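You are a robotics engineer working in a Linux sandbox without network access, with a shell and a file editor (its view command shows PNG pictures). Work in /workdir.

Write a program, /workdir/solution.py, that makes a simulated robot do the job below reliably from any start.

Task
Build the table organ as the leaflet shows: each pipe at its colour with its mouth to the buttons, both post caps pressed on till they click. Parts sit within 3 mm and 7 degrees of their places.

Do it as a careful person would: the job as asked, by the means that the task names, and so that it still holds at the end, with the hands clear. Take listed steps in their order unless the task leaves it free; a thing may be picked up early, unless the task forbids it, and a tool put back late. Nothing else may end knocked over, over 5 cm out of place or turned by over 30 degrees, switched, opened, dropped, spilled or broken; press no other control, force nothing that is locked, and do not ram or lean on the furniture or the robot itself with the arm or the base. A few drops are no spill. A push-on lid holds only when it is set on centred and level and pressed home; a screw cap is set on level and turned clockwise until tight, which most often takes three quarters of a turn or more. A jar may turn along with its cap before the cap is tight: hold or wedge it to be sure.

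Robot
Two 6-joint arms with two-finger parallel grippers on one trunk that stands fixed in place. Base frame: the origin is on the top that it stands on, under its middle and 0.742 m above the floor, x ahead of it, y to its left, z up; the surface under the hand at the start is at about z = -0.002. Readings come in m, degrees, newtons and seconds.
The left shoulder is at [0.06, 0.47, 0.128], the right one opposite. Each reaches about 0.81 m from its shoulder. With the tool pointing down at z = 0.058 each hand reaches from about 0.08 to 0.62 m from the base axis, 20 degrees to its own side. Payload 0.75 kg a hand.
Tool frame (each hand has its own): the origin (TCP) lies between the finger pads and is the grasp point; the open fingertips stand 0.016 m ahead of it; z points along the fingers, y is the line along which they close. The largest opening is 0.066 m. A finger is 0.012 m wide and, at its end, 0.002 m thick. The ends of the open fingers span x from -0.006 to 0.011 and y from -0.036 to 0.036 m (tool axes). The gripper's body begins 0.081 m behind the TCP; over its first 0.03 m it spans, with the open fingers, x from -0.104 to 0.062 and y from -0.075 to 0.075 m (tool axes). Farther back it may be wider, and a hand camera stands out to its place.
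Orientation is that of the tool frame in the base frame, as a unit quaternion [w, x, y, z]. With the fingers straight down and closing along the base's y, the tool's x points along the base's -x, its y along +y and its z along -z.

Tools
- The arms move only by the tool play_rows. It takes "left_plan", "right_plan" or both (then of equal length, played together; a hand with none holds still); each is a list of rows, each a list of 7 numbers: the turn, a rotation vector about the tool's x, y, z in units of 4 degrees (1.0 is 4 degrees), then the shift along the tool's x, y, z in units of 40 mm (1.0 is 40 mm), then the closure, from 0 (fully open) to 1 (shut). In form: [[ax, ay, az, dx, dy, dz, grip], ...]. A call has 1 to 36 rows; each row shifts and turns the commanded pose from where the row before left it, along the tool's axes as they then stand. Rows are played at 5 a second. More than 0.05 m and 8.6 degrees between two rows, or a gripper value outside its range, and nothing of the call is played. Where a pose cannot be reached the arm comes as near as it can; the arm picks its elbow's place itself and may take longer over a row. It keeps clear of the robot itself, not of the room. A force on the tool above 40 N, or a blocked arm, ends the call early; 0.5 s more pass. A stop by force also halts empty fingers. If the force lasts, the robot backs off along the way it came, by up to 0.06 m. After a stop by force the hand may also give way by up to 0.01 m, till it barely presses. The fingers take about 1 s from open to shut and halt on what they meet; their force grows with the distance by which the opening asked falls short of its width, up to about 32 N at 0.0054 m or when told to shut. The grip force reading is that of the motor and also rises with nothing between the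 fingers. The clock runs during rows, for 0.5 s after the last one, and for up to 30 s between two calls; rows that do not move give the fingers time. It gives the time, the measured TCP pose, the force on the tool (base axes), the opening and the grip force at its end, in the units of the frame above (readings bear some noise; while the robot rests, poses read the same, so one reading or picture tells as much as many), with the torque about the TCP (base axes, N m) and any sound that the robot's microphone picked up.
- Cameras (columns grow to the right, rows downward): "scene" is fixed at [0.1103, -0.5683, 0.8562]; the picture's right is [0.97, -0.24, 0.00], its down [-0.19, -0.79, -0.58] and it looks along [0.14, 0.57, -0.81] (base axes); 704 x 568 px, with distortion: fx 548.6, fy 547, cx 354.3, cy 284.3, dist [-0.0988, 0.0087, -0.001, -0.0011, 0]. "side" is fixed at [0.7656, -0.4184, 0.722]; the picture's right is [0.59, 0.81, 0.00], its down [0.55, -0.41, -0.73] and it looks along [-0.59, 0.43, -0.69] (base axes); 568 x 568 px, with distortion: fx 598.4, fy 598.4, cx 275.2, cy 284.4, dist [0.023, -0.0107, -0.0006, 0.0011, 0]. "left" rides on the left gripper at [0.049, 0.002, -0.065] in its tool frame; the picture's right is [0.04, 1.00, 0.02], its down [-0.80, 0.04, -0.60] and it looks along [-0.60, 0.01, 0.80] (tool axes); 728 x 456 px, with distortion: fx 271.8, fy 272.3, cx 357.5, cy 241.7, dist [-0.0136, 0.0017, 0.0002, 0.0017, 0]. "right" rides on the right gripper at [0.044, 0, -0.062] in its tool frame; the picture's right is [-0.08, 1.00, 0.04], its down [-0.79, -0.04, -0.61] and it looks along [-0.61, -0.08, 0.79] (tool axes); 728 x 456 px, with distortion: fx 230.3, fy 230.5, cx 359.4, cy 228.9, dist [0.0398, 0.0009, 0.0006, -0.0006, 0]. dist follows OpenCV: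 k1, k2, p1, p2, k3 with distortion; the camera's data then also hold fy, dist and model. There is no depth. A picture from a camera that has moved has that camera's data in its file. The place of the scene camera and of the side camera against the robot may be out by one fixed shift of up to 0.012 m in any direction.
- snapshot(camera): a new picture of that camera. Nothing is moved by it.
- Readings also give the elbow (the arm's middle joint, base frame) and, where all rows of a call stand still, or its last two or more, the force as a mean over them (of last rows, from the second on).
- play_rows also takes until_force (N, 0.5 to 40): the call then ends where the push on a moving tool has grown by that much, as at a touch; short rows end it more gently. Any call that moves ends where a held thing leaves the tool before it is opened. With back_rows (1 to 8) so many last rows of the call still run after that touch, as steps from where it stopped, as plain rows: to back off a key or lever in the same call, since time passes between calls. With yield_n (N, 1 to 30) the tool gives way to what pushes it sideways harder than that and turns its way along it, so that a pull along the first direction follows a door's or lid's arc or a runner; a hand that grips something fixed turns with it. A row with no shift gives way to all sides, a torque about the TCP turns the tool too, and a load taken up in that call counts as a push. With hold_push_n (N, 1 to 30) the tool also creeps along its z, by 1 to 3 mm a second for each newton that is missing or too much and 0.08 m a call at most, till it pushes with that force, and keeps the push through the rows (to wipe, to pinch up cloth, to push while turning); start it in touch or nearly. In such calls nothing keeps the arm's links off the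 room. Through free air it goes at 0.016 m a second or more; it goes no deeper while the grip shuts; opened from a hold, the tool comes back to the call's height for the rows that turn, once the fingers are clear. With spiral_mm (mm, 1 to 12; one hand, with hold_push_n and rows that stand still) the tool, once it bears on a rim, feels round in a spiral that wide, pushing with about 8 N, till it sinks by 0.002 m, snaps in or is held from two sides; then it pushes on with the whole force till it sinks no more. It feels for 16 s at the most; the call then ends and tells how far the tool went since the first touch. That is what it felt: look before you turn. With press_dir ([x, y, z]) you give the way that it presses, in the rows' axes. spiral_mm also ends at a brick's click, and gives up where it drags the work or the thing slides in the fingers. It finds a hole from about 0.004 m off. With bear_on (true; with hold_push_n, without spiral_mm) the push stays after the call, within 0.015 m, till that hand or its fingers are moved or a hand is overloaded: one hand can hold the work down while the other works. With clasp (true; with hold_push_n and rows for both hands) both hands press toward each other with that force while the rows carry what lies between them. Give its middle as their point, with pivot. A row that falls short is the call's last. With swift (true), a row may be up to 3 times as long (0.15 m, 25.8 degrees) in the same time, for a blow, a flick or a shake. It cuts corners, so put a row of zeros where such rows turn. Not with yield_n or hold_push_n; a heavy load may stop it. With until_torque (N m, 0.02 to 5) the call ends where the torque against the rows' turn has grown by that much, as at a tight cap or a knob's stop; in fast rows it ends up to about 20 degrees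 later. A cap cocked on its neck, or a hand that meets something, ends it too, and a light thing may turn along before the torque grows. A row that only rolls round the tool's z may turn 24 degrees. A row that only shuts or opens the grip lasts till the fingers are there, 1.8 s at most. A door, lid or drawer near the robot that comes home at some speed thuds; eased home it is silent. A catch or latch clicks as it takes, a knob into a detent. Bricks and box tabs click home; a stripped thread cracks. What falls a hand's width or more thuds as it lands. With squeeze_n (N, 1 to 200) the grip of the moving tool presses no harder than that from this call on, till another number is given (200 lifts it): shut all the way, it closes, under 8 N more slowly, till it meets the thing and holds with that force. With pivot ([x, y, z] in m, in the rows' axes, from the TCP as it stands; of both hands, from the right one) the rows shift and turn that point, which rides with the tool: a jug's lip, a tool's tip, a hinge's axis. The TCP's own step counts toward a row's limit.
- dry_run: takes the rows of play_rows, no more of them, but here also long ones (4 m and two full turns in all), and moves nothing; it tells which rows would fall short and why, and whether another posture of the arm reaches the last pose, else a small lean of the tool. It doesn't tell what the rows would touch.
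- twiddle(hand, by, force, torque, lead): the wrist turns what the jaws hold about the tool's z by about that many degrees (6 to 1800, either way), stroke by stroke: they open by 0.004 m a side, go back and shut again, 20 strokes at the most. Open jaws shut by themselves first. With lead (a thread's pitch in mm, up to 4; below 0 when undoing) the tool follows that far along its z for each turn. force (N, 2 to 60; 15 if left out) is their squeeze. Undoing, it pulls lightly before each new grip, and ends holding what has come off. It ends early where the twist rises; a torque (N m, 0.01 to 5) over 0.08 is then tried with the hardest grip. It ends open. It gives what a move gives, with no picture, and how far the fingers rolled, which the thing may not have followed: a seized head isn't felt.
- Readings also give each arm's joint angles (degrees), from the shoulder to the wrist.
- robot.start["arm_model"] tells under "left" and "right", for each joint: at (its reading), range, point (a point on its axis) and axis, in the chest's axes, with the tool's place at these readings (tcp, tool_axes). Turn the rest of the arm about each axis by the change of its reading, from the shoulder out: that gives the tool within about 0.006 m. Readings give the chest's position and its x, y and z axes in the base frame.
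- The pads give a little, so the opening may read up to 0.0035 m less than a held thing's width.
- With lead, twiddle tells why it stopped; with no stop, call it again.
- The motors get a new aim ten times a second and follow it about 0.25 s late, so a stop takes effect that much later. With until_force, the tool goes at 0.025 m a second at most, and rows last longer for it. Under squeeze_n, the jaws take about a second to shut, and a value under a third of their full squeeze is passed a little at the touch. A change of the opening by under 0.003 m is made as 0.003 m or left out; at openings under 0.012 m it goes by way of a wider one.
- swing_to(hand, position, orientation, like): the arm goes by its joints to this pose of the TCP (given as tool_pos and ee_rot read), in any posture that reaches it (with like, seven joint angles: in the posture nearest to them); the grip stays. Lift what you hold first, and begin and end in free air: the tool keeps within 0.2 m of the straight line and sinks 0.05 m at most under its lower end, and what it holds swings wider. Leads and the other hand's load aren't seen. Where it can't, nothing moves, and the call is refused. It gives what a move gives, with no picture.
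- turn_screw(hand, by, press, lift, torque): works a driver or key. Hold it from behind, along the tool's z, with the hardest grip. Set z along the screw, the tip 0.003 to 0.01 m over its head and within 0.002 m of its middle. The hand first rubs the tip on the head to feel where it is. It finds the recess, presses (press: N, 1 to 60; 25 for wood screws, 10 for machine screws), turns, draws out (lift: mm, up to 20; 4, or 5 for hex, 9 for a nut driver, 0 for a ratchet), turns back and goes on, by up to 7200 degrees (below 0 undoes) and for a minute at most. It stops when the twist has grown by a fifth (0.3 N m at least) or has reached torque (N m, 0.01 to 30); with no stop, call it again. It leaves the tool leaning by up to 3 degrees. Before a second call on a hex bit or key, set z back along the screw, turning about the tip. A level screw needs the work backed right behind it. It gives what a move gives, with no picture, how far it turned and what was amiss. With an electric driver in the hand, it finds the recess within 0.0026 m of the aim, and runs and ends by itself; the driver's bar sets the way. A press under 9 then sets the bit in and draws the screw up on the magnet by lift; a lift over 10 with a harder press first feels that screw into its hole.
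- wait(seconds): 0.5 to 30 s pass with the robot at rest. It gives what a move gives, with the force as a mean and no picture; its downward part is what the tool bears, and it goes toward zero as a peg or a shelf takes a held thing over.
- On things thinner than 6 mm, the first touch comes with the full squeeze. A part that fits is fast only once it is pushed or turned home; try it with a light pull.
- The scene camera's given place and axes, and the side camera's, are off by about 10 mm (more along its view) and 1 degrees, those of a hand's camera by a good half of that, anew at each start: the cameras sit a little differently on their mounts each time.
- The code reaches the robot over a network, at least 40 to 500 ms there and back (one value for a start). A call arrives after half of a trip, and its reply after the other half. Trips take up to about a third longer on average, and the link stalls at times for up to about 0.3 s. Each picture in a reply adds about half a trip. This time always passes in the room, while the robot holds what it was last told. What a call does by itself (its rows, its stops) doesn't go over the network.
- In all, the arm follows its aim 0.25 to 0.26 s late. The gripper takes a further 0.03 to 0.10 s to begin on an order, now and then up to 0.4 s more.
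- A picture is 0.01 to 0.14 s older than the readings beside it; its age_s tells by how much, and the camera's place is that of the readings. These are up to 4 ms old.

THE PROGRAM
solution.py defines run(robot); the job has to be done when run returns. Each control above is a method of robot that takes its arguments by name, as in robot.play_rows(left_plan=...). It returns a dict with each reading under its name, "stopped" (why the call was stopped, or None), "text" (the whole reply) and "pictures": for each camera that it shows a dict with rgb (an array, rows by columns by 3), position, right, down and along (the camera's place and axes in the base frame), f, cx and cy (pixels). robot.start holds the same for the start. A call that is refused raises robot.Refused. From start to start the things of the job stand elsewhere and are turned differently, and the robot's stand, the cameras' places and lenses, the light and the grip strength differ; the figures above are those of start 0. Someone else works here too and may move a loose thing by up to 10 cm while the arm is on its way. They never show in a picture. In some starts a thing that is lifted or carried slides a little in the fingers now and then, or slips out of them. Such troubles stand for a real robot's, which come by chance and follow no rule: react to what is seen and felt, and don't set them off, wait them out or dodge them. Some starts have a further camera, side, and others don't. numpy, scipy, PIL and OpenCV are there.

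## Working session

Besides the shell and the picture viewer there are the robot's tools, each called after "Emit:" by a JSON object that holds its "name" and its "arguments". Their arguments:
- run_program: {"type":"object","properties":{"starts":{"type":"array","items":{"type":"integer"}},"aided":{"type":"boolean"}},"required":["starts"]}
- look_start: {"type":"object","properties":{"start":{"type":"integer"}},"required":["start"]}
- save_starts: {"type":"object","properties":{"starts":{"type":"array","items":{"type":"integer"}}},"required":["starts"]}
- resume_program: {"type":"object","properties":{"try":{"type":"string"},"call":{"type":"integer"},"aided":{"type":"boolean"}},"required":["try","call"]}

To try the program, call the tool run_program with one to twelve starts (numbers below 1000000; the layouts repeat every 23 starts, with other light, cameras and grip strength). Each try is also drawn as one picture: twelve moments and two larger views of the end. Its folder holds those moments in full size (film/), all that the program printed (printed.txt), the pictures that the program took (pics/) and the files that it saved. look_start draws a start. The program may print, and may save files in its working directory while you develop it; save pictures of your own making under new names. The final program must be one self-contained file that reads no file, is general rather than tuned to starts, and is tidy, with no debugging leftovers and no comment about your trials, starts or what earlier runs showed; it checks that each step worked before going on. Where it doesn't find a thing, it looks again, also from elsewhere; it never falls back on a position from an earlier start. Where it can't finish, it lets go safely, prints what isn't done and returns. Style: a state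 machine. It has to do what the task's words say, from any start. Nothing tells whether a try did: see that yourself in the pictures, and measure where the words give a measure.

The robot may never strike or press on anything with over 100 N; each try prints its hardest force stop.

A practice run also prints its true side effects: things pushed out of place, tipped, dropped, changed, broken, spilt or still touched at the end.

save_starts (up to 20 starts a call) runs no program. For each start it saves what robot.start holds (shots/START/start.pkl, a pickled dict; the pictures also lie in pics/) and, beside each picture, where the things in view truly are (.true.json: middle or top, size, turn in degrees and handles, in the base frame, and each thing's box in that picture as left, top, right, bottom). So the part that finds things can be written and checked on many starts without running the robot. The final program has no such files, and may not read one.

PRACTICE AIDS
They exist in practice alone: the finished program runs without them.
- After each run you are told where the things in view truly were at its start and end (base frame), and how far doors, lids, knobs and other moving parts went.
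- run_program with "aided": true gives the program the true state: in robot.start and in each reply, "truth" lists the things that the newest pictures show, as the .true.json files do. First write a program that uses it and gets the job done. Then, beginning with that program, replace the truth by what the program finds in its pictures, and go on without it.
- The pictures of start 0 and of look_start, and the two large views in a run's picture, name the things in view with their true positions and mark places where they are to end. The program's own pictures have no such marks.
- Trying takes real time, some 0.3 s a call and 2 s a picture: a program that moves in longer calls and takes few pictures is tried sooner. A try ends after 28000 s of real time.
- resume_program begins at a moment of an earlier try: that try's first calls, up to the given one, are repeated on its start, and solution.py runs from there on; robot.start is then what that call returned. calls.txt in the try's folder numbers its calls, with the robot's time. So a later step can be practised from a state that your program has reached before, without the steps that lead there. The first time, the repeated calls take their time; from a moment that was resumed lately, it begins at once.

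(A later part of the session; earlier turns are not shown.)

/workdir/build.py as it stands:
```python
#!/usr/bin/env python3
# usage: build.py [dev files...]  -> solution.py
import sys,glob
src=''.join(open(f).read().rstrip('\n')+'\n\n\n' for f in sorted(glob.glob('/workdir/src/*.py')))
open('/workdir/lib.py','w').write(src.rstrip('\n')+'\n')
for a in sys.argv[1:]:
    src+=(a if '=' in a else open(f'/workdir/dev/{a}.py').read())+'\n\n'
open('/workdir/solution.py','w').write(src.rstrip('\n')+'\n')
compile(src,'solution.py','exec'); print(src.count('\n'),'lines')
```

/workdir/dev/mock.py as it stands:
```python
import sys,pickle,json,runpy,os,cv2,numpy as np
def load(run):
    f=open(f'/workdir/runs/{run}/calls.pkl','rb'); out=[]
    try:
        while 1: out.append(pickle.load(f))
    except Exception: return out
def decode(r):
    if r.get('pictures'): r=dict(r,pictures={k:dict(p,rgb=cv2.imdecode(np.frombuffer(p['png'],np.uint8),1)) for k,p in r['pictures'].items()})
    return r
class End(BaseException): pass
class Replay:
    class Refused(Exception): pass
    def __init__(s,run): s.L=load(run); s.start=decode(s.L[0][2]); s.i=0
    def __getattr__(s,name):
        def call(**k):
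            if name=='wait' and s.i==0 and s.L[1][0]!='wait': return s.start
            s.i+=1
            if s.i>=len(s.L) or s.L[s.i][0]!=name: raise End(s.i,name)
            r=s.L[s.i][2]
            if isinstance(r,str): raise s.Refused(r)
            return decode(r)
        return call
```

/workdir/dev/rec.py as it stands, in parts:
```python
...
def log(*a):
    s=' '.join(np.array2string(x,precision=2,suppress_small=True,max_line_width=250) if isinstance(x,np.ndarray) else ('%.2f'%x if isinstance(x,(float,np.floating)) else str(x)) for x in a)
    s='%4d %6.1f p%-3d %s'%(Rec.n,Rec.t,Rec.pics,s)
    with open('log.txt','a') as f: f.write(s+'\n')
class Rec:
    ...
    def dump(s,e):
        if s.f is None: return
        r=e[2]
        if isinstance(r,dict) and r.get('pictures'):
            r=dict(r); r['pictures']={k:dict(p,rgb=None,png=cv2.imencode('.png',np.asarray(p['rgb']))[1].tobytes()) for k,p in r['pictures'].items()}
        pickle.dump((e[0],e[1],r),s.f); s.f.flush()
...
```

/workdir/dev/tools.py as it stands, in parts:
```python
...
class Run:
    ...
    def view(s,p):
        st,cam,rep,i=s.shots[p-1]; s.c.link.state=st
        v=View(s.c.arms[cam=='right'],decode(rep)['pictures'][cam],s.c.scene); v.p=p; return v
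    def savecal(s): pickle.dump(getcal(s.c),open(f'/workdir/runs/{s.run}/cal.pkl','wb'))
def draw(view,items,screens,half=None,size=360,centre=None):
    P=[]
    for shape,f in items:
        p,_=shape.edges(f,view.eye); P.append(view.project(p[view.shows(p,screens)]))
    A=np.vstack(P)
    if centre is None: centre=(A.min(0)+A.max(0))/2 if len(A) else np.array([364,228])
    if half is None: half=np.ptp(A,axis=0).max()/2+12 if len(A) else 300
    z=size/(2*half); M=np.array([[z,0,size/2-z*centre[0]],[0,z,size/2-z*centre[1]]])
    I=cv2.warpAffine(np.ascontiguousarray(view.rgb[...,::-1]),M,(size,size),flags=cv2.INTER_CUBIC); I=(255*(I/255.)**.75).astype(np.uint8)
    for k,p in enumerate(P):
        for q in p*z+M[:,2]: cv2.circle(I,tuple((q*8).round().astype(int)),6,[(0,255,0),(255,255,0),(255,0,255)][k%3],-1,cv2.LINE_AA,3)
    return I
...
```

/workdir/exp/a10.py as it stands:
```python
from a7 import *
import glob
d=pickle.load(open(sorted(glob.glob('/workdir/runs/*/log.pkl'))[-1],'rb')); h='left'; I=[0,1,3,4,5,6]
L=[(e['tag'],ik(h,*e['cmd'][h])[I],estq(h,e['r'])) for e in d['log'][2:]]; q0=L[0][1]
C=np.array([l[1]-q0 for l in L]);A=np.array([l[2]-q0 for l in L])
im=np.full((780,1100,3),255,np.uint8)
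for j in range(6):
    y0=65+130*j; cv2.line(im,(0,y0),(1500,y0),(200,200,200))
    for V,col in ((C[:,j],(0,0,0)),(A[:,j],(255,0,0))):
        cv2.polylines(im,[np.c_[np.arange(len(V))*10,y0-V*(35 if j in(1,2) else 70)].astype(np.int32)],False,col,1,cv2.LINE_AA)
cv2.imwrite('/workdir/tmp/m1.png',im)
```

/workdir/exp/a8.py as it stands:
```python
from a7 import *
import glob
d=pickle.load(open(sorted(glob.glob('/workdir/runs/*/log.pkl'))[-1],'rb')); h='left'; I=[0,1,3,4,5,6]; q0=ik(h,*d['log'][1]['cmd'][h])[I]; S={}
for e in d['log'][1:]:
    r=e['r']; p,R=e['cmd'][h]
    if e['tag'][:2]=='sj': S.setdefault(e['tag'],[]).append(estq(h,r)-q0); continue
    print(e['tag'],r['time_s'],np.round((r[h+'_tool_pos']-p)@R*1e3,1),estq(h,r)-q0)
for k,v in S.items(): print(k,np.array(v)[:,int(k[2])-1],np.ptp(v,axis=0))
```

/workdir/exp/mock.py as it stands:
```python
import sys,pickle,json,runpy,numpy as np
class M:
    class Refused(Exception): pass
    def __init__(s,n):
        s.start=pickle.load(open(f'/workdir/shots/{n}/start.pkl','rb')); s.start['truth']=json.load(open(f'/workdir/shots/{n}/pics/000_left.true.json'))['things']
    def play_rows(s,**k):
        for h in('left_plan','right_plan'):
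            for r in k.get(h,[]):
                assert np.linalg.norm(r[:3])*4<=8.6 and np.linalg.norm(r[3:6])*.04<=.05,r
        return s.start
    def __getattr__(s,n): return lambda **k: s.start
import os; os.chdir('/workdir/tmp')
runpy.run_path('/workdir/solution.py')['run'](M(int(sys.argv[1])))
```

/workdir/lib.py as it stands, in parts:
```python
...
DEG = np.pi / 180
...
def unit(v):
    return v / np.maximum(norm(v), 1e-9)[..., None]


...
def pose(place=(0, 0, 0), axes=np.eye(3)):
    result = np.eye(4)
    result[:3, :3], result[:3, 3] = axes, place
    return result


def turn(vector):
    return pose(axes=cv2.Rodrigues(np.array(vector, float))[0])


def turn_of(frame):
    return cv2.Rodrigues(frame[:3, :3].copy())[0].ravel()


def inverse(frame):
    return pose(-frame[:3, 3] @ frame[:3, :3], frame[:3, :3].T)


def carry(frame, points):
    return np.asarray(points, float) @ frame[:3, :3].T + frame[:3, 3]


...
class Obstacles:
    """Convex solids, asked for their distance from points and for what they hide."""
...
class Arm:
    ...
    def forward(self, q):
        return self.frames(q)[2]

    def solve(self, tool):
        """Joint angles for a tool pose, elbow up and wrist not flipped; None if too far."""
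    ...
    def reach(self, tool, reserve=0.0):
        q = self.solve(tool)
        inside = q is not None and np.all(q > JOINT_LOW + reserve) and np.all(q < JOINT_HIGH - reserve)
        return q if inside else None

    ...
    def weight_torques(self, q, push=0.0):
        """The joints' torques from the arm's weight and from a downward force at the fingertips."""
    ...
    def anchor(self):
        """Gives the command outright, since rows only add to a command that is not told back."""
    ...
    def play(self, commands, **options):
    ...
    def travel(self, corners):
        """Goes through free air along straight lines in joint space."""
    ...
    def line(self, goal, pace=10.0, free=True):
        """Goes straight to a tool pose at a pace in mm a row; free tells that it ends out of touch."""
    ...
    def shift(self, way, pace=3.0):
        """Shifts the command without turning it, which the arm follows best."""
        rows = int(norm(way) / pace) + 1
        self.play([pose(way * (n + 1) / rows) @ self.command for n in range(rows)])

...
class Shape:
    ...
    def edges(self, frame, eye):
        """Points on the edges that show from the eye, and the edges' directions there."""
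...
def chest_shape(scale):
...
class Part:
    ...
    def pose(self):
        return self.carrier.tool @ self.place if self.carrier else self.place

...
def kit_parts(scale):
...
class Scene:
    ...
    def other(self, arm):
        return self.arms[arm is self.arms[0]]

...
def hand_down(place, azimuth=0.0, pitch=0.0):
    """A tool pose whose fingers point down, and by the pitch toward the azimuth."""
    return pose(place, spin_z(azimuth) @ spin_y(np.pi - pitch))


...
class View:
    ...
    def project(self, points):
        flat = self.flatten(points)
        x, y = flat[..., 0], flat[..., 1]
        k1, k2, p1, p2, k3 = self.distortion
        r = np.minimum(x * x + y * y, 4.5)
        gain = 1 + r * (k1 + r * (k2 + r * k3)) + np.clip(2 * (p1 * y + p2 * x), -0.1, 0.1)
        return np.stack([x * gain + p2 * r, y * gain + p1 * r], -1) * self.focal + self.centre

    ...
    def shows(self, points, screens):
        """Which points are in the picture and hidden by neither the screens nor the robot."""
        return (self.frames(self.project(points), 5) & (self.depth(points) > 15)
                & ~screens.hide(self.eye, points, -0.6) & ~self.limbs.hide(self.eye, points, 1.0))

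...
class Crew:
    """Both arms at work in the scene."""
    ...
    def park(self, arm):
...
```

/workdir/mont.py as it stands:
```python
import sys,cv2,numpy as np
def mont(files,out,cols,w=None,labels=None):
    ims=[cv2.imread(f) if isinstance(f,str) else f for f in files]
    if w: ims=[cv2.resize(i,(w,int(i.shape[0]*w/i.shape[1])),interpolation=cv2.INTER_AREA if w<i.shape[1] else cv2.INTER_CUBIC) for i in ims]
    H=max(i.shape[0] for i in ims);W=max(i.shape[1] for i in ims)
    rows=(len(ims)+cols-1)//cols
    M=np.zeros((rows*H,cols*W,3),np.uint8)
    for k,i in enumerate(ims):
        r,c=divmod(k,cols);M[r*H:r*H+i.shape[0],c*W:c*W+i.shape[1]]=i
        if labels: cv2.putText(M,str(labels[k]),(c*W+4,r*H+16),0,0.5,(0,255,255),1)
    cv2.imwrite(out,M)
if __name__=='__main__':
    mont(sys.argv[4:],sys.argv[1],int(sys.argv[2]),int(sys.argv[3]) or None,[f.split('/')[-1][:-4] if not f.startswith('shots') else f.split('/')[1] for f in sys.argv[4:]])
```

```bash
cd /workdir/exp && sed -i "s#sorted(glob.glob('/workdir/runs/\*/log.pkl'))\[-1\]#'/workdir/runs/008_start1/log.pkl'#" a8.py && sed -i "s#sorted(glob.glob('/workdir/runs/\*/log.pkl'))\[-1\]#'/workdir/runs/009_start1/log.pkl'#" a10.py && ../py a8.py | cut -c1-200; cat a10.py | tail -5; ../py a10.py | cut -c1-200
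```

```text
swing 3.3 [ 2.6 -0.5 18.3] [ 0.26  2.11 -0.11 -0.    0.24  0.09]
A 5.2 [-1.   3.6 20.1] [-0.54  1.74  0.85  0.48 -0.43 -0.37]
swing 6.2 [-0.3  4.  19.7] [-0.35  1.52  1.19  0.15 -0.54 -0.17]
B.004 14.2 [ 1.7  7.9 17.1] [-0.38  0.24  2.9   0.18 -1.21 -0.17]
B.004 22.1 [ 3.2 13.4 16.5] [-0.58 -0.86  4.67  0.2  -1.63 -0.58]
B.004 30.1 [ 3.2 20.6 17. ] [-0.97 -2.18  6.98  0.16 -2.63 -1.02]
swing 31.2 [0.8 5.2 9.7] [-0.32  0.48  1.09  0.18  0.09 -0.2 ]
Brot.014 39.1 [ 0.6  2.6 10.1] [-0.24  0.77  0.61  0.31 -0.03 -2.15]
Brot.014 47.1 [ 0.4  2.7 10. ] [-0.21  0.77  0.61  0.18 -0.03 -4.1 ]
swing 48.1 [ 0.4  2.7 10.1] [-0.22  0.78  0.62  0.19 -0.02 -0.44]
Dz 51.8 [-0.3  1.4  7.9] [-0.22  0.77  0.19  0.2   0.07 -0.37]
Dz 55.6 [-0.4  1.3  6.7] [-0.2   0.78 -0.06  0.16  0.29 -0.31]
Dz 59.4 [-0.5  1.4  6.9] [-0.21  0.77 -0.01  0.16  0.25 -0.31]
Dz 63.2 [-0.3  1.6  7.6] [-0.22  0.78  0.12  0.2   0.17 -0.27]
Dz 66.9 [-0.5  1.1  7. ] [-0.2   0.78 -0.02  0.18  0.21 -0.3 ]
Dz 70.7 [-0.1  1.7  8.1] [-0.2   0.8   0.19  0.18  0.17 -0.31]
Dz 74.4 [0.  1.7 8.8] [-0.19  0.8   0.32  0.18 -0.   -0.3 ]
Dz 78.2 [-0.6  0.9  6.2] [-0.2   0.79 -0.19  0.18  0.34 -0.31]
swing 79.2 [-0.6  0.9  6.2] [-0.2   0.79 -0.19  0.18  0.34 -0.31]
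Dy 83.0 [ 0.1  5.8 10.5] [-0.42  0.38  1.39  0.2  -0.23 -0.4 ]
Dy 86.7 [ 0.2  5.8 10.1] [-0.43  0.33  1.36  0.21 -0.12 -0.41]
Dy 90.5 [ 0.1  5.5 10.4] [-0.39  0.47  1.21  0.18 -0.09 -0.39]
Dy 94.3 [ 0.5  5.7 10.4] [-0.4   0.32  1.44  0.23 -0.23 -0.4 ]
Dy 98.1 [-0.3  5.7 10.4] [-0.45  0.47  1.21  0.19 -0.1  -0.48]
Dy 101.9 [ 0.3  5.3 11. ] [-0.37  0.46  1.36  0.19 -0.23 -0.39]
Dy 105.6 [0.7 5.7 9.8] [-0.34  0.3   1.34  0.18 -0.05 -0.37]
Dy 109.4 [-0.7  5.5  9.5] [-0.46  0.5   0.99  0.17  0.08 -0.48]
swing 110.3 [-0.6  5.3  9.4] [-0.44  0.5   0.96  0.18  0.14 -0.48]
Drot 114.1 [-1.1  1.8 18.7] [-0.39  2.18 -0.11  0.37  0.19 -0.19]
Drot 117.8 [-0.7  3.  18. ] [-0.29  1.63  0.69  0.07 -0.3  -0.08]
Drot 121.6 [-0.5  1.9 19. ] [-0.25  2.05  0.17  0.13  0.   -0.07]
Drot 125.4 [-2.   2.  17.8] [-0.43  2.01 -0.02  0.26  0.14 -0.2 ]
Drot 129.2 [-1.3  2.  17.9] [-0.31  1.95  0.11  0.1   0.01  0.02]
Drot 132.9 [-1.4  2.5 18.4] [-0.46  2.03  0.03  0.43  0.27 -0.49]
swing 133.9 [-1.4  2.5 18.4] [-0.46  2.03  0.03  0.43  0.27 -0.49]
swing 134.8 [-1.4  2.5 18.4] [-0.46  2.03  0.03  0.43  0.27 -0.49]
swing 135.8 [-1.4  2.5 18.4] [-0.46  2.03  0.03  0.43  0.27 -0.49]
swing 136.7 [-1.4  2.5 18.4] [-0.46  2.03  0.03  0.43  0.27 -0.49]
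sj5 [0.27 0.28 0.26 0.46 0.54 0.46 1.37 1.45 1.45 0.97 0.95 0.86 0.8  0.87 0.35 0.35] [0.08 0.42 0.56 0.23 1.19 0.19]
sj4 [0.08 0.05 0.58 0.57 0.67 0.67 0.67 0.67 0.67 0.67 0.67 0.67 0.73 0.35 0.35 0.35] [0.1  0.04 0.06 0.68 0.3  0.18]
for j in range(6):
    y0=65+130*j; cv2.line(im,(0,y0),(1500,y0),(200,200,200))
    for V,col in ((C[:,j],(0,0,0)),(A[:,j],(255,0,0))):
        cv2.polylines(im,[np.c_[np.arange(len(V))*10,y0-V*(35 if j in(1,2) else 70)].astype(np.int32)],False,col,1,cv2.LINE_AA)
cv2.imwrite('/workdir/tmp/m1.png',im)
```

View /workdir/tmp/m1.png

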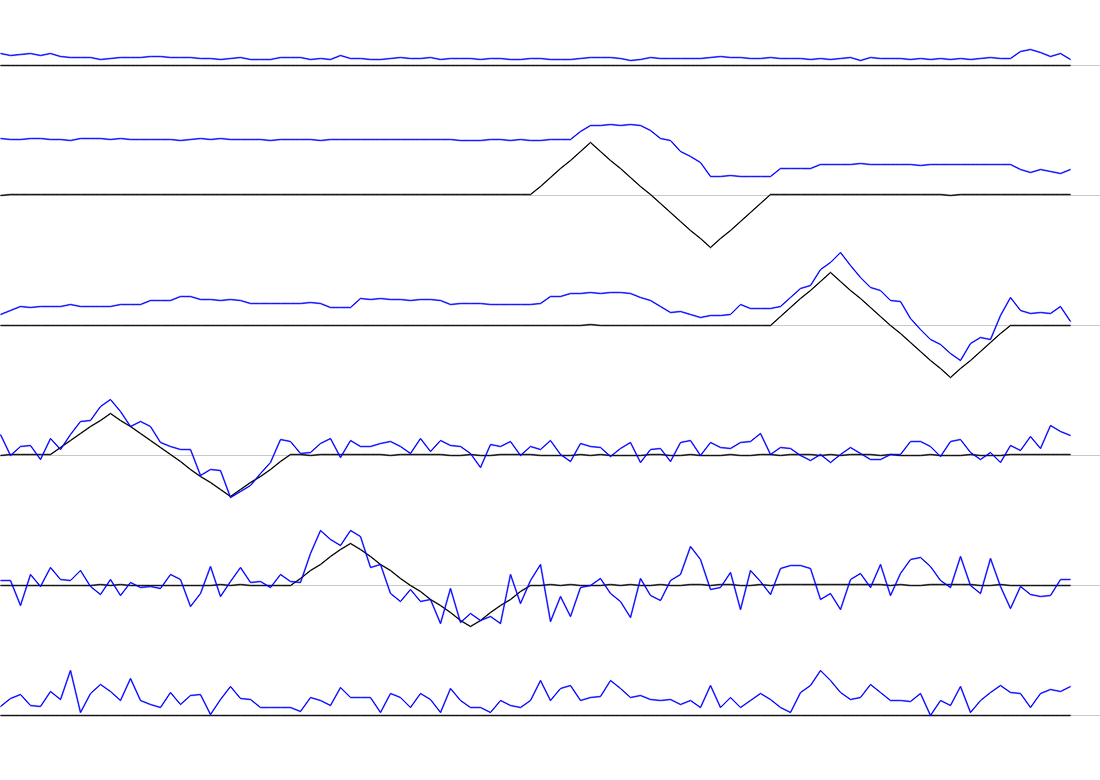

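```bash
cd /workdir && cat > dev/vf.py <<'E'
# vf.py run cols size pics...   (pic or pic:half or pic:f for full)
from tools import *
def loadall(f):
    f=open(f,'rb'); out=[]
    try:
        while 1: out.append(pickle.load(f))
    except Exception: return out
def openrun(run):
    r=Run(run); S=loadall(f'/workdir/runs/{run}/states.pkl'); r.S=S; r.F=loadall(f'/workdir/runs/{run}/fits.pkl')
    if S:
        d=S[0]; sc=r.c.scene; sc.chest,sc.scale=d['chest'],d['scale']
        for a,e in zip(r.c.arms,d['arms']): a.__dict__.update(e)
    return r
if __name__=='__main__':
    r=openrun(sys.argv[1]); cols,size=int(sys.argv[2]),int(sys.argv[3]); sc=r.c.scene
    shapes={p.name:p.shape for p in kit_parts(sc.scale)}; shapes['chest chest']=chest_shape(sc.scale); ims=[];lab=[]
    for a in sys.argv[4:]:
        p,_,h=a.partition(':'); p=int(p); v=r.view(p); last={}
        for f in r.F:
            if f[2]==p: last[f[1]]=f
        items=[(shapes[f[1]],f[3],Obstacles(f[5])) for f in last.values() if f[3] is not None]
        if h=='f' or not items: ims.append(draw(v,items,364,size,np.array([364,228]))[int(size*.18):int(size*.82)])
        else: ims.append(draw(v,items,float(h) if h else None,size))
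        lab.append('%d%s '%(p,v.arm.side[0])+' '.join('%.2f'%f[4] for f in last.values()))
    mont(ims,'/workdir/tmp/m.png',cols,None,lab)
E
python3 - <<'E'
s=open('/workdir/dev/tools.py').read()
s=s.replace("""def draw(view,items,screens,half=None,size=360,centre=None):
    P=[]
    for shape,f in items:
        p,_=shape.edges(f,view.eye); P.append(view.project(p[view.shows(p,screens)]))
    A=np.vstack(P)
""","""def draw(view,items,half=None,size=360,centre=None):
    P=[]
    for shape,f,screens in items:
        p,_=shape.edges(f,view.eye); P.append(view.project(p[view.shows(p,screens)]))
    A=P[0] if P else []
    if half and centre is None: centre=view.project(carry(items[0][1],Z*(25 if items[0][0].length>60 else 8)))
""")
open('/workdir/dev/tools.py','w').write(s)
E
./py dev/vf.py 013_start6 2 640 136:f 137:f 138:f 139:f
```

```text
(no output)
```

View /workdir/tmp/m.png

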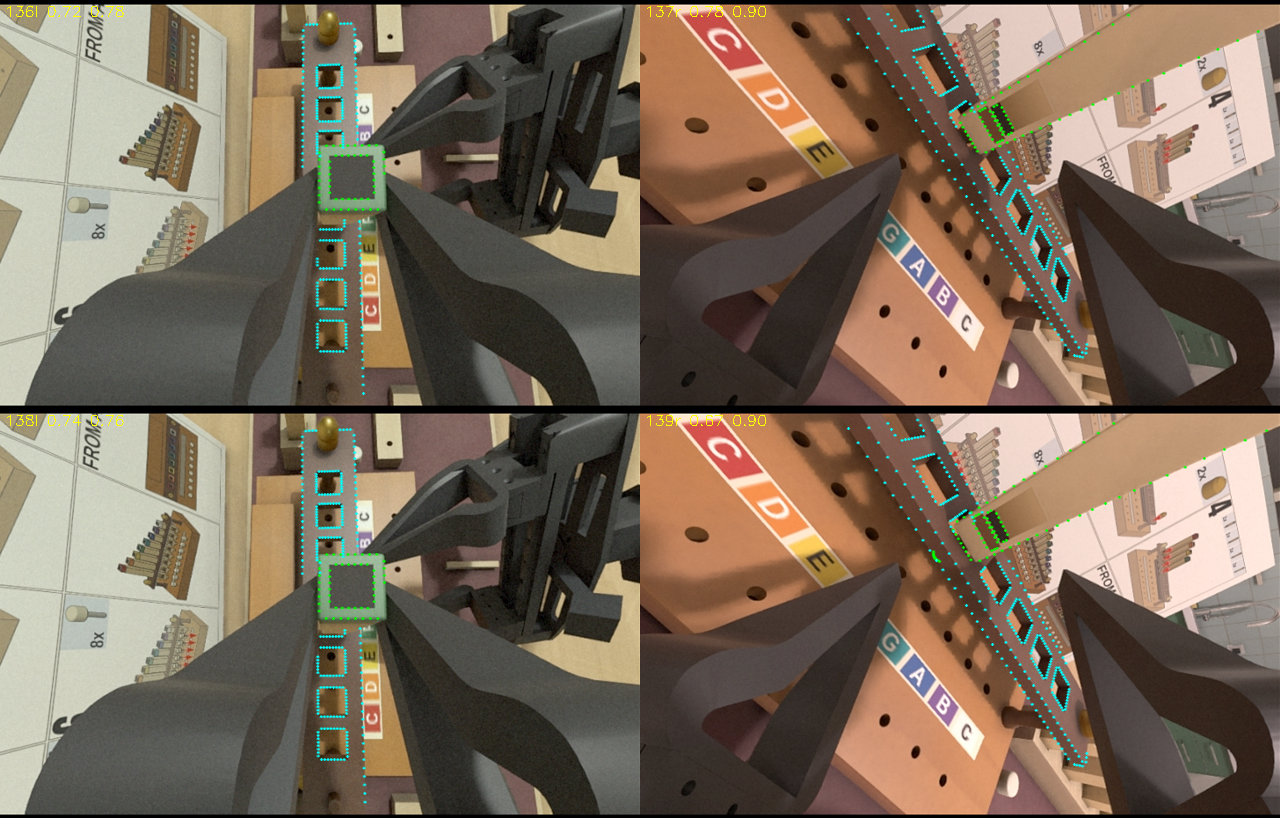

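```bash
cd /workdir && cat > dev/d3.py <<'E'
def main(robot):
    c=Crew(robot); sc=c.scene; rng=np.random.default_rng(0); out=[]
    arm=c.arms[0]; c.park(sc.other(arm))
    T=hand_down((390,60,230),-60*DEG,30*DEG); q0=arm.reach(T); log(q0/DEG)
    for i in range(6): arm.travel([arm.joints,q0+rng.choice([-1,1],6)*4*DEG]); arm.travel([arm.joints,q0])
    log('fric',arm.friction/DEG,'sag',arm.sag/DEG)
    qc=q0-arm.sag*arm.weight_torques(q0); C=arm.forward(qc)
    def rec(tag): out.append((tag,arm.command.copy(),arm.tool,arm.joints,dict((k,v) for k,v in c.link.state.items() if k.startswith('left')))); pickle.dump(dict(out=out,T=T,q0=q0,f=arm.friction,C=C),open('d.pkl','wb'))
    J=np.array([(arm.solve(pose(e)@C)-qc)[:3] for e in np.eye(3)]).T
    D=np.linalg.solve(J,arm.friction[:3]*(1,1,-1)); log('D',D)
    def kick(): return [pose(unit(rng.normal(size=3))*12)@C]*2
    for half in (1,2):
        for i in range(8):
            n=32//half; a=np.linspace(2.2 if half==1 else 1.5,0.6,n)*(-1.)**np.arange(n)
            arm.play(kick()+[pose(x*D)@C for x in a for _ in range(half)]+[C]); rec(f'T{half}')
        arm.anchor()
        for i in range(8):
            n=32//half; a=np.linspace(2.2 if half==1 else 1.5,0.5,n)*(-1.)**np.arange(n)
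            arm.play(kick()+[arm.forward(qc+x*arm.friction*(1,1,-1,1,1,1)) for x in a for _ in range(half)]+[C]); rec(f'J{half}')
        arm.anchor()
    for name,step in (('z',np.eye(4)),('t.3',pose((0,.3,0))),('t1',pose((0,1,0))),('r.2',pose(C[:3,3])@turn(.2*DEG*C[:3,2])@pose(-C[:3,3])),('r3',pose(C[:3,3])@turn(3*DEG*C[:3,2])@pose(-C[:3,3]))):
        for i in range(8):
            arm.play([step@C,C]); c.link.call('wait',seconds=2); rec('N'+name)
        arm.anchor()
    for d in (X,-X,Y,-Y,-Z):
        arm.line(pose(-8*d)@T); arm.line(T,3); rec('L')
        for i in range(8): arm.shift(d*.7); rec('S')
E
python3 build.py rec d3
```

```text
1945 lines
```

Emit:
{"name": "run_program", "arguments": {"starts": [6,3], "aided": true}}

```text
start 6: the program ran to its end; ended at 522 s after 202 calls; force stops 0; side effects: none; picture: runs/014_start6/film.png
truly, at the start (base frame, m): pipe rack middle [0.277, 0.08, 0.017], turned 96.0 degrees; red tipped pipe middle [0.431, 0.381, 0.096], turned 95.0 degrees; organ button middle [0.406, 0.249, 0.023], turned -105.0 degrees; orange tipped pipe middle [0.441, 0.276, 0.087], turned -177.0 degrees; organ button middle [0.314, 0.305, 0.023], turned -159.0 degrees; yellow tipped pipe middle [0.489, -0.233, 0.08], turned 95.0 degrees; organ button middle [0.282, 0.327, 0.023], turned -177.0 degrees; green tipped pipe middle [0.427, 0.434, 0.076], turned 101.0 degrees; organ button middle [0.343, 0.455, 0.023], turned 149.0 degrees; teal tipped pipe middle [0.484, -0.18, 0.069], turned -177.0 degrees; organ button middle [0.416, -0.108, 0.023], turned -50.0 degrees; blue tipped pipe middle [0.436, 0.329, 0.064], turned 95.0 degrees; organ button middle [0.347, -0.209, 0.023], turned 179.0 degrees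; purple tipped pipe middle [0.494, -0.286, 0.059], turned 101.0 degrees; organ button middle [0.402, -0.237, 0.023], turned 101.0 degrees; white tipped pipe middle [0.479, -0.127, 0.056], turned 95.0 degrees
truly, at the end (base frame, m): pipe rack middle [0.277, 0.08, 0.017], turned 96.0 degrees; red tipped pipe middle [0.431, 0.381, 0.096], turned 95.0 degrees; organ button middle [0.406, 0.249, 0.023], turned -105.0 degrees; orange tipped pipe middle [0.441, 0.276, 0.087], turned -177.0 degrees; organ button middle [0.314, 0.305, 0.023], turned -159.0 degrees; yellow tipped pipe middle [0.489, -0.233, 0.08], turned 95.0 degrees; organ button middle [0.282, 0.327, 0.023], turned -177.0 degrees; green tipped pipe middle [0.427, 0.434, 0.076], turned 101.0 degrees; organ button middle [0.343, 0.455, 0.023], turned 149.0 degrees; teal tipped pipe middle [0.484, -0.18, 0.069], turned -177.0 degrees; organ button middle [0.416, -0.108, 0.023], turned -50.0 degrees; blue tipped pipe middle [0.436, 0.329, 0.064], turned 95.0 degrees; organ button middle [0.347, -0.209, 0.023], turned 179.0 degrees; purple tipped pipe middle [0.494, -0.286, 0.059], turned 101.0 degrees; organ button middle [0.402, -0.237, 0.023], turned 101.0 degrees; white tipped pipe middle [0.479, -0.127, 0.056], turned 95.0 degrees

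start 3: the program ran to its end; ended at 478 s after 202 calls; force stops 0; side effects: none; picture: runs/014_start3/film.png
truly, at the start (base frame, m): pipe rack middle [0.256, -0.052, 0.01], turned 98.0 degrees; red tipped pipe middle [0.411, 0.294, 0.088], turned 0.0 degrees; organ button middle [0.317, 0.179, 0.016], turned -28.0 degrees; orange tipped pipe middle [0.406, 0.347, 0.08], turned 96.0 degrees; organ button middle [0.377, 0.2, 0.016], turned 41.0 degrees; yellow tipped pipe middle [0.416, 0.242, 0.073], turned 96.0 degrees; organ button middle [0.275, 0.241, 0.016], turned -133.0 degrees; green tipped pipe middle [0.473, -0.315, 0.069], turned -169.0 degrees; organ button middle [0.37, 0.363, 0.016], turned -87.0 degrees; teal tipped pipe middle [0.478, -0.367, 0.062], turned -169.0 degrees; organ button middle [0.38, -0.207, 0.016], turned 111.0 degrees; blue tipped pipe middle [0.468, -0.263, 0.057], turned -78.0 degrees; organ button middle [0.398, -0.286, 0.016], turned 85.0 degrees; purple tipped pipe middle [0.462, -0.21, 0.052], turned -87.0 degrees; organ button middle [0.368, -0.326, 0.016], turned 109.0 degrees; white tipped pipe middle [0.422, 0.19, 0.049], turned 3.0 degrees
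truly, at the end (base frame, m): pipe rack middle [0.256, -0.052, 0.01], turned 98.0 degrees; red tipped pipe middle [0.411, 0.294, 0.088], turned 0.0 degrees; organ button middle [0.317, 0.179, 0.016], turned -28.0 degrees; orange tipped pipe middle [0.406, 0.347, 0.08], turned 96.0 degrees; organ button middle [0.377, 0.2, 0.016], turned 41.0 degrees; yellow tipped pipe middle [0.416, 0.242, 0.073], turned 96.0 degrees; organ button middle [0.275, 0.241, 0.016], turned -133.0 degrees; green tipped pipe middle [0.473, -0.315, 0.069], turned -169.0 degrees; organ button middle [0.37, 0.363, 0.016], turned -87.0 degrees; teal tipped pipe middle [0.478, -0.367, 0.062], turned -169.0 degrees; organ button middle [0.38, -0.207, 0.016], turned 111.0 degrees; blue tipped pipe middle [0.468, -0.263, 0.057], turned -78.0 degrees; organ button middle [0.398, -0.286, 0.016], turned 85.0 degrees; purple tipped pipe middle [0.462, -0.21, 0.052], turned -87.0 degrees; organ button middle [0.368, -0.326, 0.016], turned 109.0 degrees; white tipped pipe middle [0.422, 0.19, 0.049], turned 3.0 degrees
```

```bash
cd /workdir; cat > tmp/u1.py <<'E'
from tools import *
for run in sys.argv[1:]:
    os.system(f'grep -v TEXT runs/{run}/log.txt | cut -c1-200 | head -5')
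    d=pickle.load(open(f'runs/{run}/d.pkl','rb')); T=d['T']; G={}
    for tag,cmd,tool,q,st in d['out']: G.setdefault(tag,[]).append(np.r_[(tool-T)[:3,3],turn_of(tool@inverse(T))/DEG,(q-d['q0'])/DEG,st.get('left_mean force',st.get('left_force'))])
    for k,v in G.items():
        v=np.array(v)
        if k in 'LS': continue
        print(k,'mean',v.mean(0)[:3],v.mean(0)[6:12],'sd',v.std(0)[:3],v.std(0)[3:6],v.std(0)[6:12],v.std(0)[12:])
    S=np.array(G['S']).reshape(5,8,-1)
    for l,s,ax in zip(G['L'],S,(0,0,1,1,2)): print(l[:3],'main',(s-l)[:,ax],'others',(s-l)[:,(ax+1)%3].round(1),(s-l)[:,(ax+2)%3].round(1))
E
./py tmp/u1.py 014_start6 014_start3
```

```text
   6    7.5 p2   [-49.12  13.49  77.05  -6.25  60.06  12.58]
  31   43.0 p2   fric [0.32 0.7  0.46 0.14 0.06 0.19] sag [0.   0.11 0.12 0.31 0.41 0.  ]
  31   43.0 p2   D [ 4.07 -1.04 -2.79]
 202  521.5 p2   cpu 0.97
   6    6.0 p2   [-49.12  13.49  77.05  -6.25  60.06  12.58]
  31   36.4 p2   fric [0.26 0.6  0.48 0.12 0.15 0.21] sag [0.   0.13 0.09 0.31 0.44 0.  ]
  31   36.4 p2   D [ 3.38 -0.99 -1.91]
 202  477.6 p2   cpu 0.95
T1 mean [ 0.53  0.2  -1.17] [ 0.01  0.01  0.22  0.12 -0.28 -0.1 ] sd [0.58 0.62 0.83] [0.07 0.06 0.1 ] [0.08 0.11 0.17 0.07 0.07 0.09] [1.42 1.51 1.36]
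J1 mean [-0.12 -0.11  0.24] [ 0.01  0.02 -0.08 -0.07  0.1   0.25] sd [0.85 0.59 0.91] [0.13 0.13 0.1 ] [0.05 0.14 0.14 0.12 0.15 0.13] [2.71 2.81 1.64]
T2 mean [ 0.01 -0.15 -0.38] [-0.08 -0.05  0.18  0.21 -0.26 -0.17] sd [0.59 0.4  0.79] [0.1  0.08 0.1 ] [0.05 0.08 0.13 0.06 0.1  0.07] [1.8  1.74 1.47]
J2 mean [ 0.01  0.1  -1.24] [-0.07  0.02  0.18  0.23 -0.16 -0.28] sd [0.67 0.46 0.51] [0.11 0.07 0.18] [0.05 0.12 0.16 0.08 0.11 0.21] [1.56 1.9  1.68]
Nz mean [-0.95 -0.   -1.01] [-0.07 -0.1   0.32 -0.03 -0.18  0.08] sd [0.05 0.   0.03] [0. 0. 0.] [0.01 0.01 0.01 0.   0.01 0.01] [0.13 0.12 0.13]
Nt.3 mean [-0.97 -0.07 -0.94] [-0.07 -0.09  0.29 -0.06 -0.17  0.11] sd [0.04 0.04 0.05] [0.01 0.01 0.01] [0.   0.   0.01 0.02 0.01 0.02] [1.03 1.25 0.81]
Nt1 mean [-1.   -0.1  -0.89] [-0.07 -0.09  0.28 -0.07 -0.16  0.12] sd [0.   0.   0.03] [0. 0. 0.] [0.   0.   0.01 0.   0.01 0.  ] [0.91 1.09 0.85]
Nr.2 mean [-0.97 -0.16 -0.78] [-0.07 -0.07  0.24 -0.07 -0.13  0.11] sd [0.04 0.05 0.04] [0. 0. 0.] [0.   0.01 0.02 0.   0.01 0.  ] [0.92 1.06 0.77]
Nr3 mean [-1.3   0.19 -0.57] [-0.11 -0.09  0.17  0.04  0.09  0.26] sd [0.44 0.42 0.34] [0.14 0.13 0.12] [0.03 0.02 0.03 0.11 0.16 0.16] [1.   1.18 0.96]
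[-1.3 -1.4 -1.5] main [1.1 1.8 2.5 3.6 3.7 4.9 5.2 5.8] others [0.4 0.7 0.2 0.5 0.5 0.8 1.2 0.7] [ 0.  -0.5  0.2 -0.1 -0.1 -0.6 -0.6  0.1]
[1.3 0.4 0.7] main [-0.4 -1.5 -1.5 -2.9 -3.2 -4.2 -4.8 -5.8] others [-0.2  0.2  0.2  0.7  0.5  0.7  0.5  0.5] [0.3 0.6 0.6 0.2 0.4 0.9 0.2 0.7]
[-0.8 -1.3  1.4] main [0.1 1.6 2.4 3.9 4.2 4.3 5.4 6.9] others [ 0.7  0.5  0.9  0.7  0.2  0.3  0.3 -0.3] [-0.5  0.  -0.5 -0.5 -0.4 -0.4 -0.8  0. ]
[-0.8 -0.5 -1.3] main [ 0.  -1.2 -1.6 -2.9 -3.4 -3.4 -4.4 -5.7] others [ 0.  -0.4 -0.4 -0.5 -0.7 -0.7  0.2 -0.1] [ 0.  -0.  -0.5 -0.3 -0.8 -0.8 -0.6 -0. ]
[-0.2  0.3 -0.5] main [ 0.   0.2 -0.6 -2.6 -2.9 -2.9 -5.  -6.7] others [0.  0.2 0.6 0.3 0.5 0.6 0.4 0.6] [ 0.  -0.2 -0.8 -0.5 -0.8 -0.8 -0.3 -0.2]
T1 mean [ 2.77  1.45 -0.64] [ 0.43  0.17 -0.13 -0.29  0.04  0.51] sd [1.87 1.04 1.5 ] [0.11 0.1  0.04] [0.28 0.16 0.12 0.18 0.08 0.32] [1.11 1.27 0.78]
J1 mean [-0.18  0.01 -0.31] [ 0.03 -0.02  0.09 -0.14 -0.05  0.31] sd [0.43 0.63 1.81] [0.26 0.19 0.11] [0.07 0.14 0.12 0.16 0.15 0.19] [1.13 1.56 1.5 ]
T2 mean [-0.64 -0.1  -0.4 ] [-0.09 -0.12  0.27  0.07 -0.24  0.13] sd [0.42 0.49 0.47] [0.05 0.05 0.07] [0.04 0.09 0.12 0.05 0.07 0.06] [1.48 1.74 1.41]
J2 mean [-1.14  0.26 -0.41] [-0.13 -0.17  0.31  0.16 -0.12 -0.11] sd [0.81 0.76 0.93] [0.3  0.15 0.12] [0.05 0.08 0.14 0.12 0.32 0.1 ] [2.24 2.46 1.82]
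Nz mean [-1.4   0.85 -1.1 ] [-0.11 -0.28  0.59  0.14 -0.26 -0.22] sd [0.   0.05 0.  ] [0. 0. 0.] [0.   0.01 0.01 0.   0.   0.01] [0.03 0.07 0.08]
Nt.3 mean [-1.5   0.71 -0.21] [-0.13 -0.3   0.46  0.15 -0.15 -0.26] sd [0.   0.03 0.03] [0. 0. 0.] [0.   0.01 0.01 0.   0.01 0.  ] [0.45 0.62 0.3 ]
Nt1 mean [-1.37  0.57 -0.06] [-0.12 -0.3   0.45  0.14 -0.2  -0.25] sd [0.04 0.04 0.05] [0.04 0.01 0.  ] [0.01 0.01 0.02 0.03 0.05 0.02] [0.72 0.78 0.8 ]
Nr.2 mean [-1.6   0.61 -0.11] [-0.13 -0.3   0.44  0.12 -0.14 -0.26] sd [0.   0.03 0.03] [0.01 0.01 0.  ] [0.   0.01 0.01 0.01 0.01 0.  ] [0.36 0.23 0.25]
Nr3 mean [-2.01  0.52  0.35] [-0.13 -0.28  0.29 -0.    0.09  0.43] sd [0.24 0.42 0.27] [0.12 0.1  0.13] [0.01 0.03 0.09 0.06 0.2  0.15] [1.37 1.7  0.99]
[-0.7  0.4 -0.4] main [1.2 1.1 2.  2.5 2.7 4.6 4.6 5.3] others [0.9 1.1 0.4 0.6 0.6 0.5 0.4 1.1] [0.  0.8 0.5 1.  0.7 0.  0.  0.3]
[ 1.2 -0.7 -0.3] main [-1.8 -1.8 -2.8 -3.4 -4.  -4.7 -5.3 -6. ] others [-0.5 -0.5 -0.2 -0.  -0.   0.1  0.5  0.6] [ 0.5  0.4  0.2 -0.  -0.   1.2 -0.  -0. ]
[ 1.2 -1.2 -0.3] main [1.1 1.3 2.1 3.5 4.4 4.5 5.8 6.2] others [0.4 0.3 0.5 0.1 1.1 1.1 0.1 0. ] [ 0.4  0.6  0.6  0.1 -0.1  0.  -0.1  0.2]
[-0.7  0.   1.3] main [-0.5 -0.5 -0.8 -1.4 -2.4 -3.2 -3.6 -4.7] others [-0.6 -0.6 -1.3 -1.2 -0.9 -1.3 -0.6 -0.6] [0.5 0.5 0.1 0.4 0.4 0.8 1.  0.3]
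[-0.6 -0.5  2.6] main [ 0.  -2.4 -2.5 -2.4 -3.9 -6.  -6.3 -6.3] others [ 0.1 -0.1 -0.1  0.   0.  -0.3 -0.2 -0.2] [-0.1  0.5  0.5  0.4  0.1  0.7  0.6  0.6]
```

```bash
cd /workdir && cat > tmp/u2.py <<'E'
from tools import *
for run in sys.argv[1:]:
    d=pickle.load(open(f'runs/{run}/d.pkl','rb')); r=Run(run); a=r.c.arms[0]; G={}
    q=d['q0']; T=a.forward(q); J=np.array([np.r_[(a.forward(q+1e-4*e)-T)[:3,3]/1000,turn_of(a.forward(q+1e-4*e)@inverse(T))]/1e-4 for e in np.eye(6)]).T
    for tag,cmd,tool,q,st in d['out']:
        if tag[0]=='N': G.setdefault(tag,[]).append(J.T@np.r_[st['left_mean force'] if 'left_mean force' in st else st['left_force'],st['left_moment']])
    for k,v in G.items():
        v=np.array(v); print(k,*v.T[:3])
print(st.keys())
E
./py tmp/u2.py 014_start6 014_start3
```

```text
Nz [-0.38 -0.17 -0.19 -0.19 -0.27 -0.24 -0.21 -0.2 ] [0.73 0.71 0.84 0.86 0.74 0.92 0.73 0.75] [1.23 1.21 1.29 1.27 1.19 1.34 1.21 1.13]
Nt.3 [-0.13 -0.28 -0.21 -0.19 -0.01 -0.17 -0.05 -0.03] [0.79 0.74 0.2  0.79 0.34 0.85 0.84 0.81] [ 1.3   1.17  0.22  1.1  -0.15  1.43  1.38  1.39]
Nt1 [-0.11 -0.07 -0.14 -0.22 -0.02 -0.18 -0.15 -0.11] [0.91 1.01 0.83 0.81 0.58 0.88 0.29 0.3 ] [1.46 1.52 1.4  1.1  0.33 1.46 0.35 0.31]
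Nr.2 [ 0.04 -0.08 -0.15 -0.04 -0.11 -0.14 -0.04 -0.14] [0.48 0.51 0.45 0.99 0.5  0.5  0.1  0.55] [ 0.74  0.77  0.72  1.54  0.72  0.69 -0.43  0.92]
Nr3 [-0.15 -0.04 -0.13 -0.06 -0.08 -0.1  -0.07  0.02] [0.78 0.42 0.53 0.79 0.99 1.19 1.3  0.63] [1.22 0.68 0.78 1.27 1.53 2.26 2.4  1.08]
Nz [-0.1  -0.14 -0.1  -0.12 -0.09 -0.19 -0.14 -0.16] [0.86 0.87 0.84 0.84 0.74 0.87 0.83 0.8 ] [1.26 1.26 1.26 1.23 1.19 1.25 1.23 1.19]
Nt.3 [-0.18 -0.29 -0.24 -0.25 -0.17 -0.2  -0.15 -0.28] [1.06 0.86 0.87 0.81 0.84 0.88 0.79 0.81] [2.32 1.58 1.64 1.53 1.6  1.64 1.53 1.59]
Nt1 [-0.03 -0.15 -0.16 -0.18 -0.12 -0.22 -0.18 -0.18] [0.12 0.07 0.6  0.7  0.7  0.74 0.67 0.57] [-0.09 -0.07  0.86  1.02  0.93  0.99  0.93  0.75]
Nr.2 [-0.32 -0.26 -0.17 -0.14 -0.16 -0.26 -0.12 -0.15] [1.01 1.02 0.96 0.87 0.83 0.84 0.86 0.79] [2.01 1.89 1.72 1.61 1.63 1.6  1.61 1.55]
Nr3 [-0.22 -0.02 -0.09  0.06 -0.13 -0.09 -0.18 -0.16] [0.56 0.11 0.51 0.95 0.5  1.04 0.59 0.29] [ 1.05 -0.24  0.97  2.12  0.83  2.33  1.06  0.68]
dict_keys(['left_tool_pos', 'left_ee_rot', 'left_force', 'left_moment', 'left_opening', 'left_gripper_force', 'left_joint angles', 'left_elbow', "left joints allow a turn about the tool's z of"])
```

```bash
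cd /workdir && cat > tmp/u3.py <<'E'
from vf import *
ims=[]
for run in sys.argv[1:]:
    S=loadall(f'runs/{run}/states.pkl')
    for k in (0,1):
        L={}
        for s in S:
            for t,d,l in s['arms'][k]['lags']: L[t.tobytes()]=(t,d,l)
        A=np.array(list(L.values())); line=f'{run} {k} n={len(A)}'
        for j in range(6):
            t,d,l=A[:,0,j],A[:,1,j],A[:,2,j]/DEG
            M=np.c_[t,d]; x=np.linalg.lstsq(M,l,rcond=None)[0]; line+=' | j%d %s sd %.2f'%(j,x.round(2),(l-M@x).std())
            if j in(1,2):
                M=np.c_[t,d,d*(t-t.mean()),1+0*t]; x=np.linalg.lstsq(M,l,rcond=None)[0]; line+=' %s sd %.2f'%(x.round(3),(l-M@x).std())
                im=np.full((250,330,3),255,np.uint8)
                for a,b,c in zip(t,d,l): cv2.circle(im,(int(a*25+10),int(200-c*75)),2,(255,0,0) if b>0 else (0,0,255),-1)
                cv2.line(im,(0,200),(330,200),(0,0,0)); cv2.line(im,(10,0),(10,250),(0,0,0)); ims.append(im)
        print(line)
mont(ims,'tmp/m.png',4)
E
./py tmp/u3.py 013_start6 013_start3 013_start9
```

```text
013_start6 0 n=49 | j0 [0.   0.32] sd 0.10 | j1 [0.12 0.6 ] sd 0.16 [ 0.13  0.61  0.04 -0.04] sd 0.13 | j2 [0.12 0.41] sd 0.25 [ 0.16  0.41  0.02 -0.21] sd 0.25 | j3 [0.49 0.08] sd 0.19 | j4 [0.24 0.06] sd 0.18 | j5 [1.11 0.17] sd 0.25
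013_start6 1 n=39 | j0 [0.   0.26] sd 0.11 | j1 [0.11 0.59] sd 0.18 [0.09 0.58 0.05 0.22] sd 0.13 | j2 [0.13 0.45] sd 0.22 [ 0.15  0.45  0.04 -0.12] sd 0.22 | j3 [0.57 0.02] sd 0.23 | j4 [0.26 0.04] sd 0.17 | j5 [-2.29  0.27] sd 0.30
013_start3 0 n=40 | j0 [0.  0.2] sd 0.14 | j1 [0.12 0.53] sd 0.23 [0.12 0.54 0.06 0.1 ] sd 0.16 | j2 [0.11 0.4 ] sd 0.27 [0.1  0.4  0.01 0.07] sd 0.27 | j3 [0.55 0.11] sd 0.20 | j4 [0.36 0.07] sd 0.16 | j5 [-3.56  0.19] sd 0.18
013_start3 1 n=44 | j0 [0.   0.32] sd 0.11 | j1 [0.11 0.47] sd 0.20 [0.1  0.46 0.05 0.13] sd 0.18 | j2 [0.12 0.39] sd 0.23 [ 0.09  0.39 -0.01  0.14] sd 0.22 | j3 [0.42 0.11] sd 0.17 | j4 [0.4  0.07] sd 0.18 | j5 [-0.79  0.24] sd 0.18
013_start9 0 n=20 | j0 [0.   0.23] sd 0.06 | j1 [0.11 0.41] sd 0.22 [0.09 0.38 0.01 0.24] sd 0.21 | j2 [0.1  0.32] sd 0.28 [ 0.42  0.33  0.4  -1.58] sd 0.27 | j3 [ 0.98 -0.01] sd 0.21 | j4 [ 0.55 -0.04] sd 0.21 | j5 [-3.76  0.22] sd 0.22
013_start9 1 n=31 | j0 [0.   0.31] sd 0.08 | j1 [0.12 0.54] sd 0.25 [0.1  0.56 0.06 0.18] sd 0.17 | j2 [0.11 0.4 ] sd 0.25 [-0.15  0.42 -0.13  1.32] sd 0.24 | j3 [0.73 0.05] sd 0.18 | j4 [0.51 0.03] sd 0.20 | j5 [-2.3   0.25] sd 0.22
```

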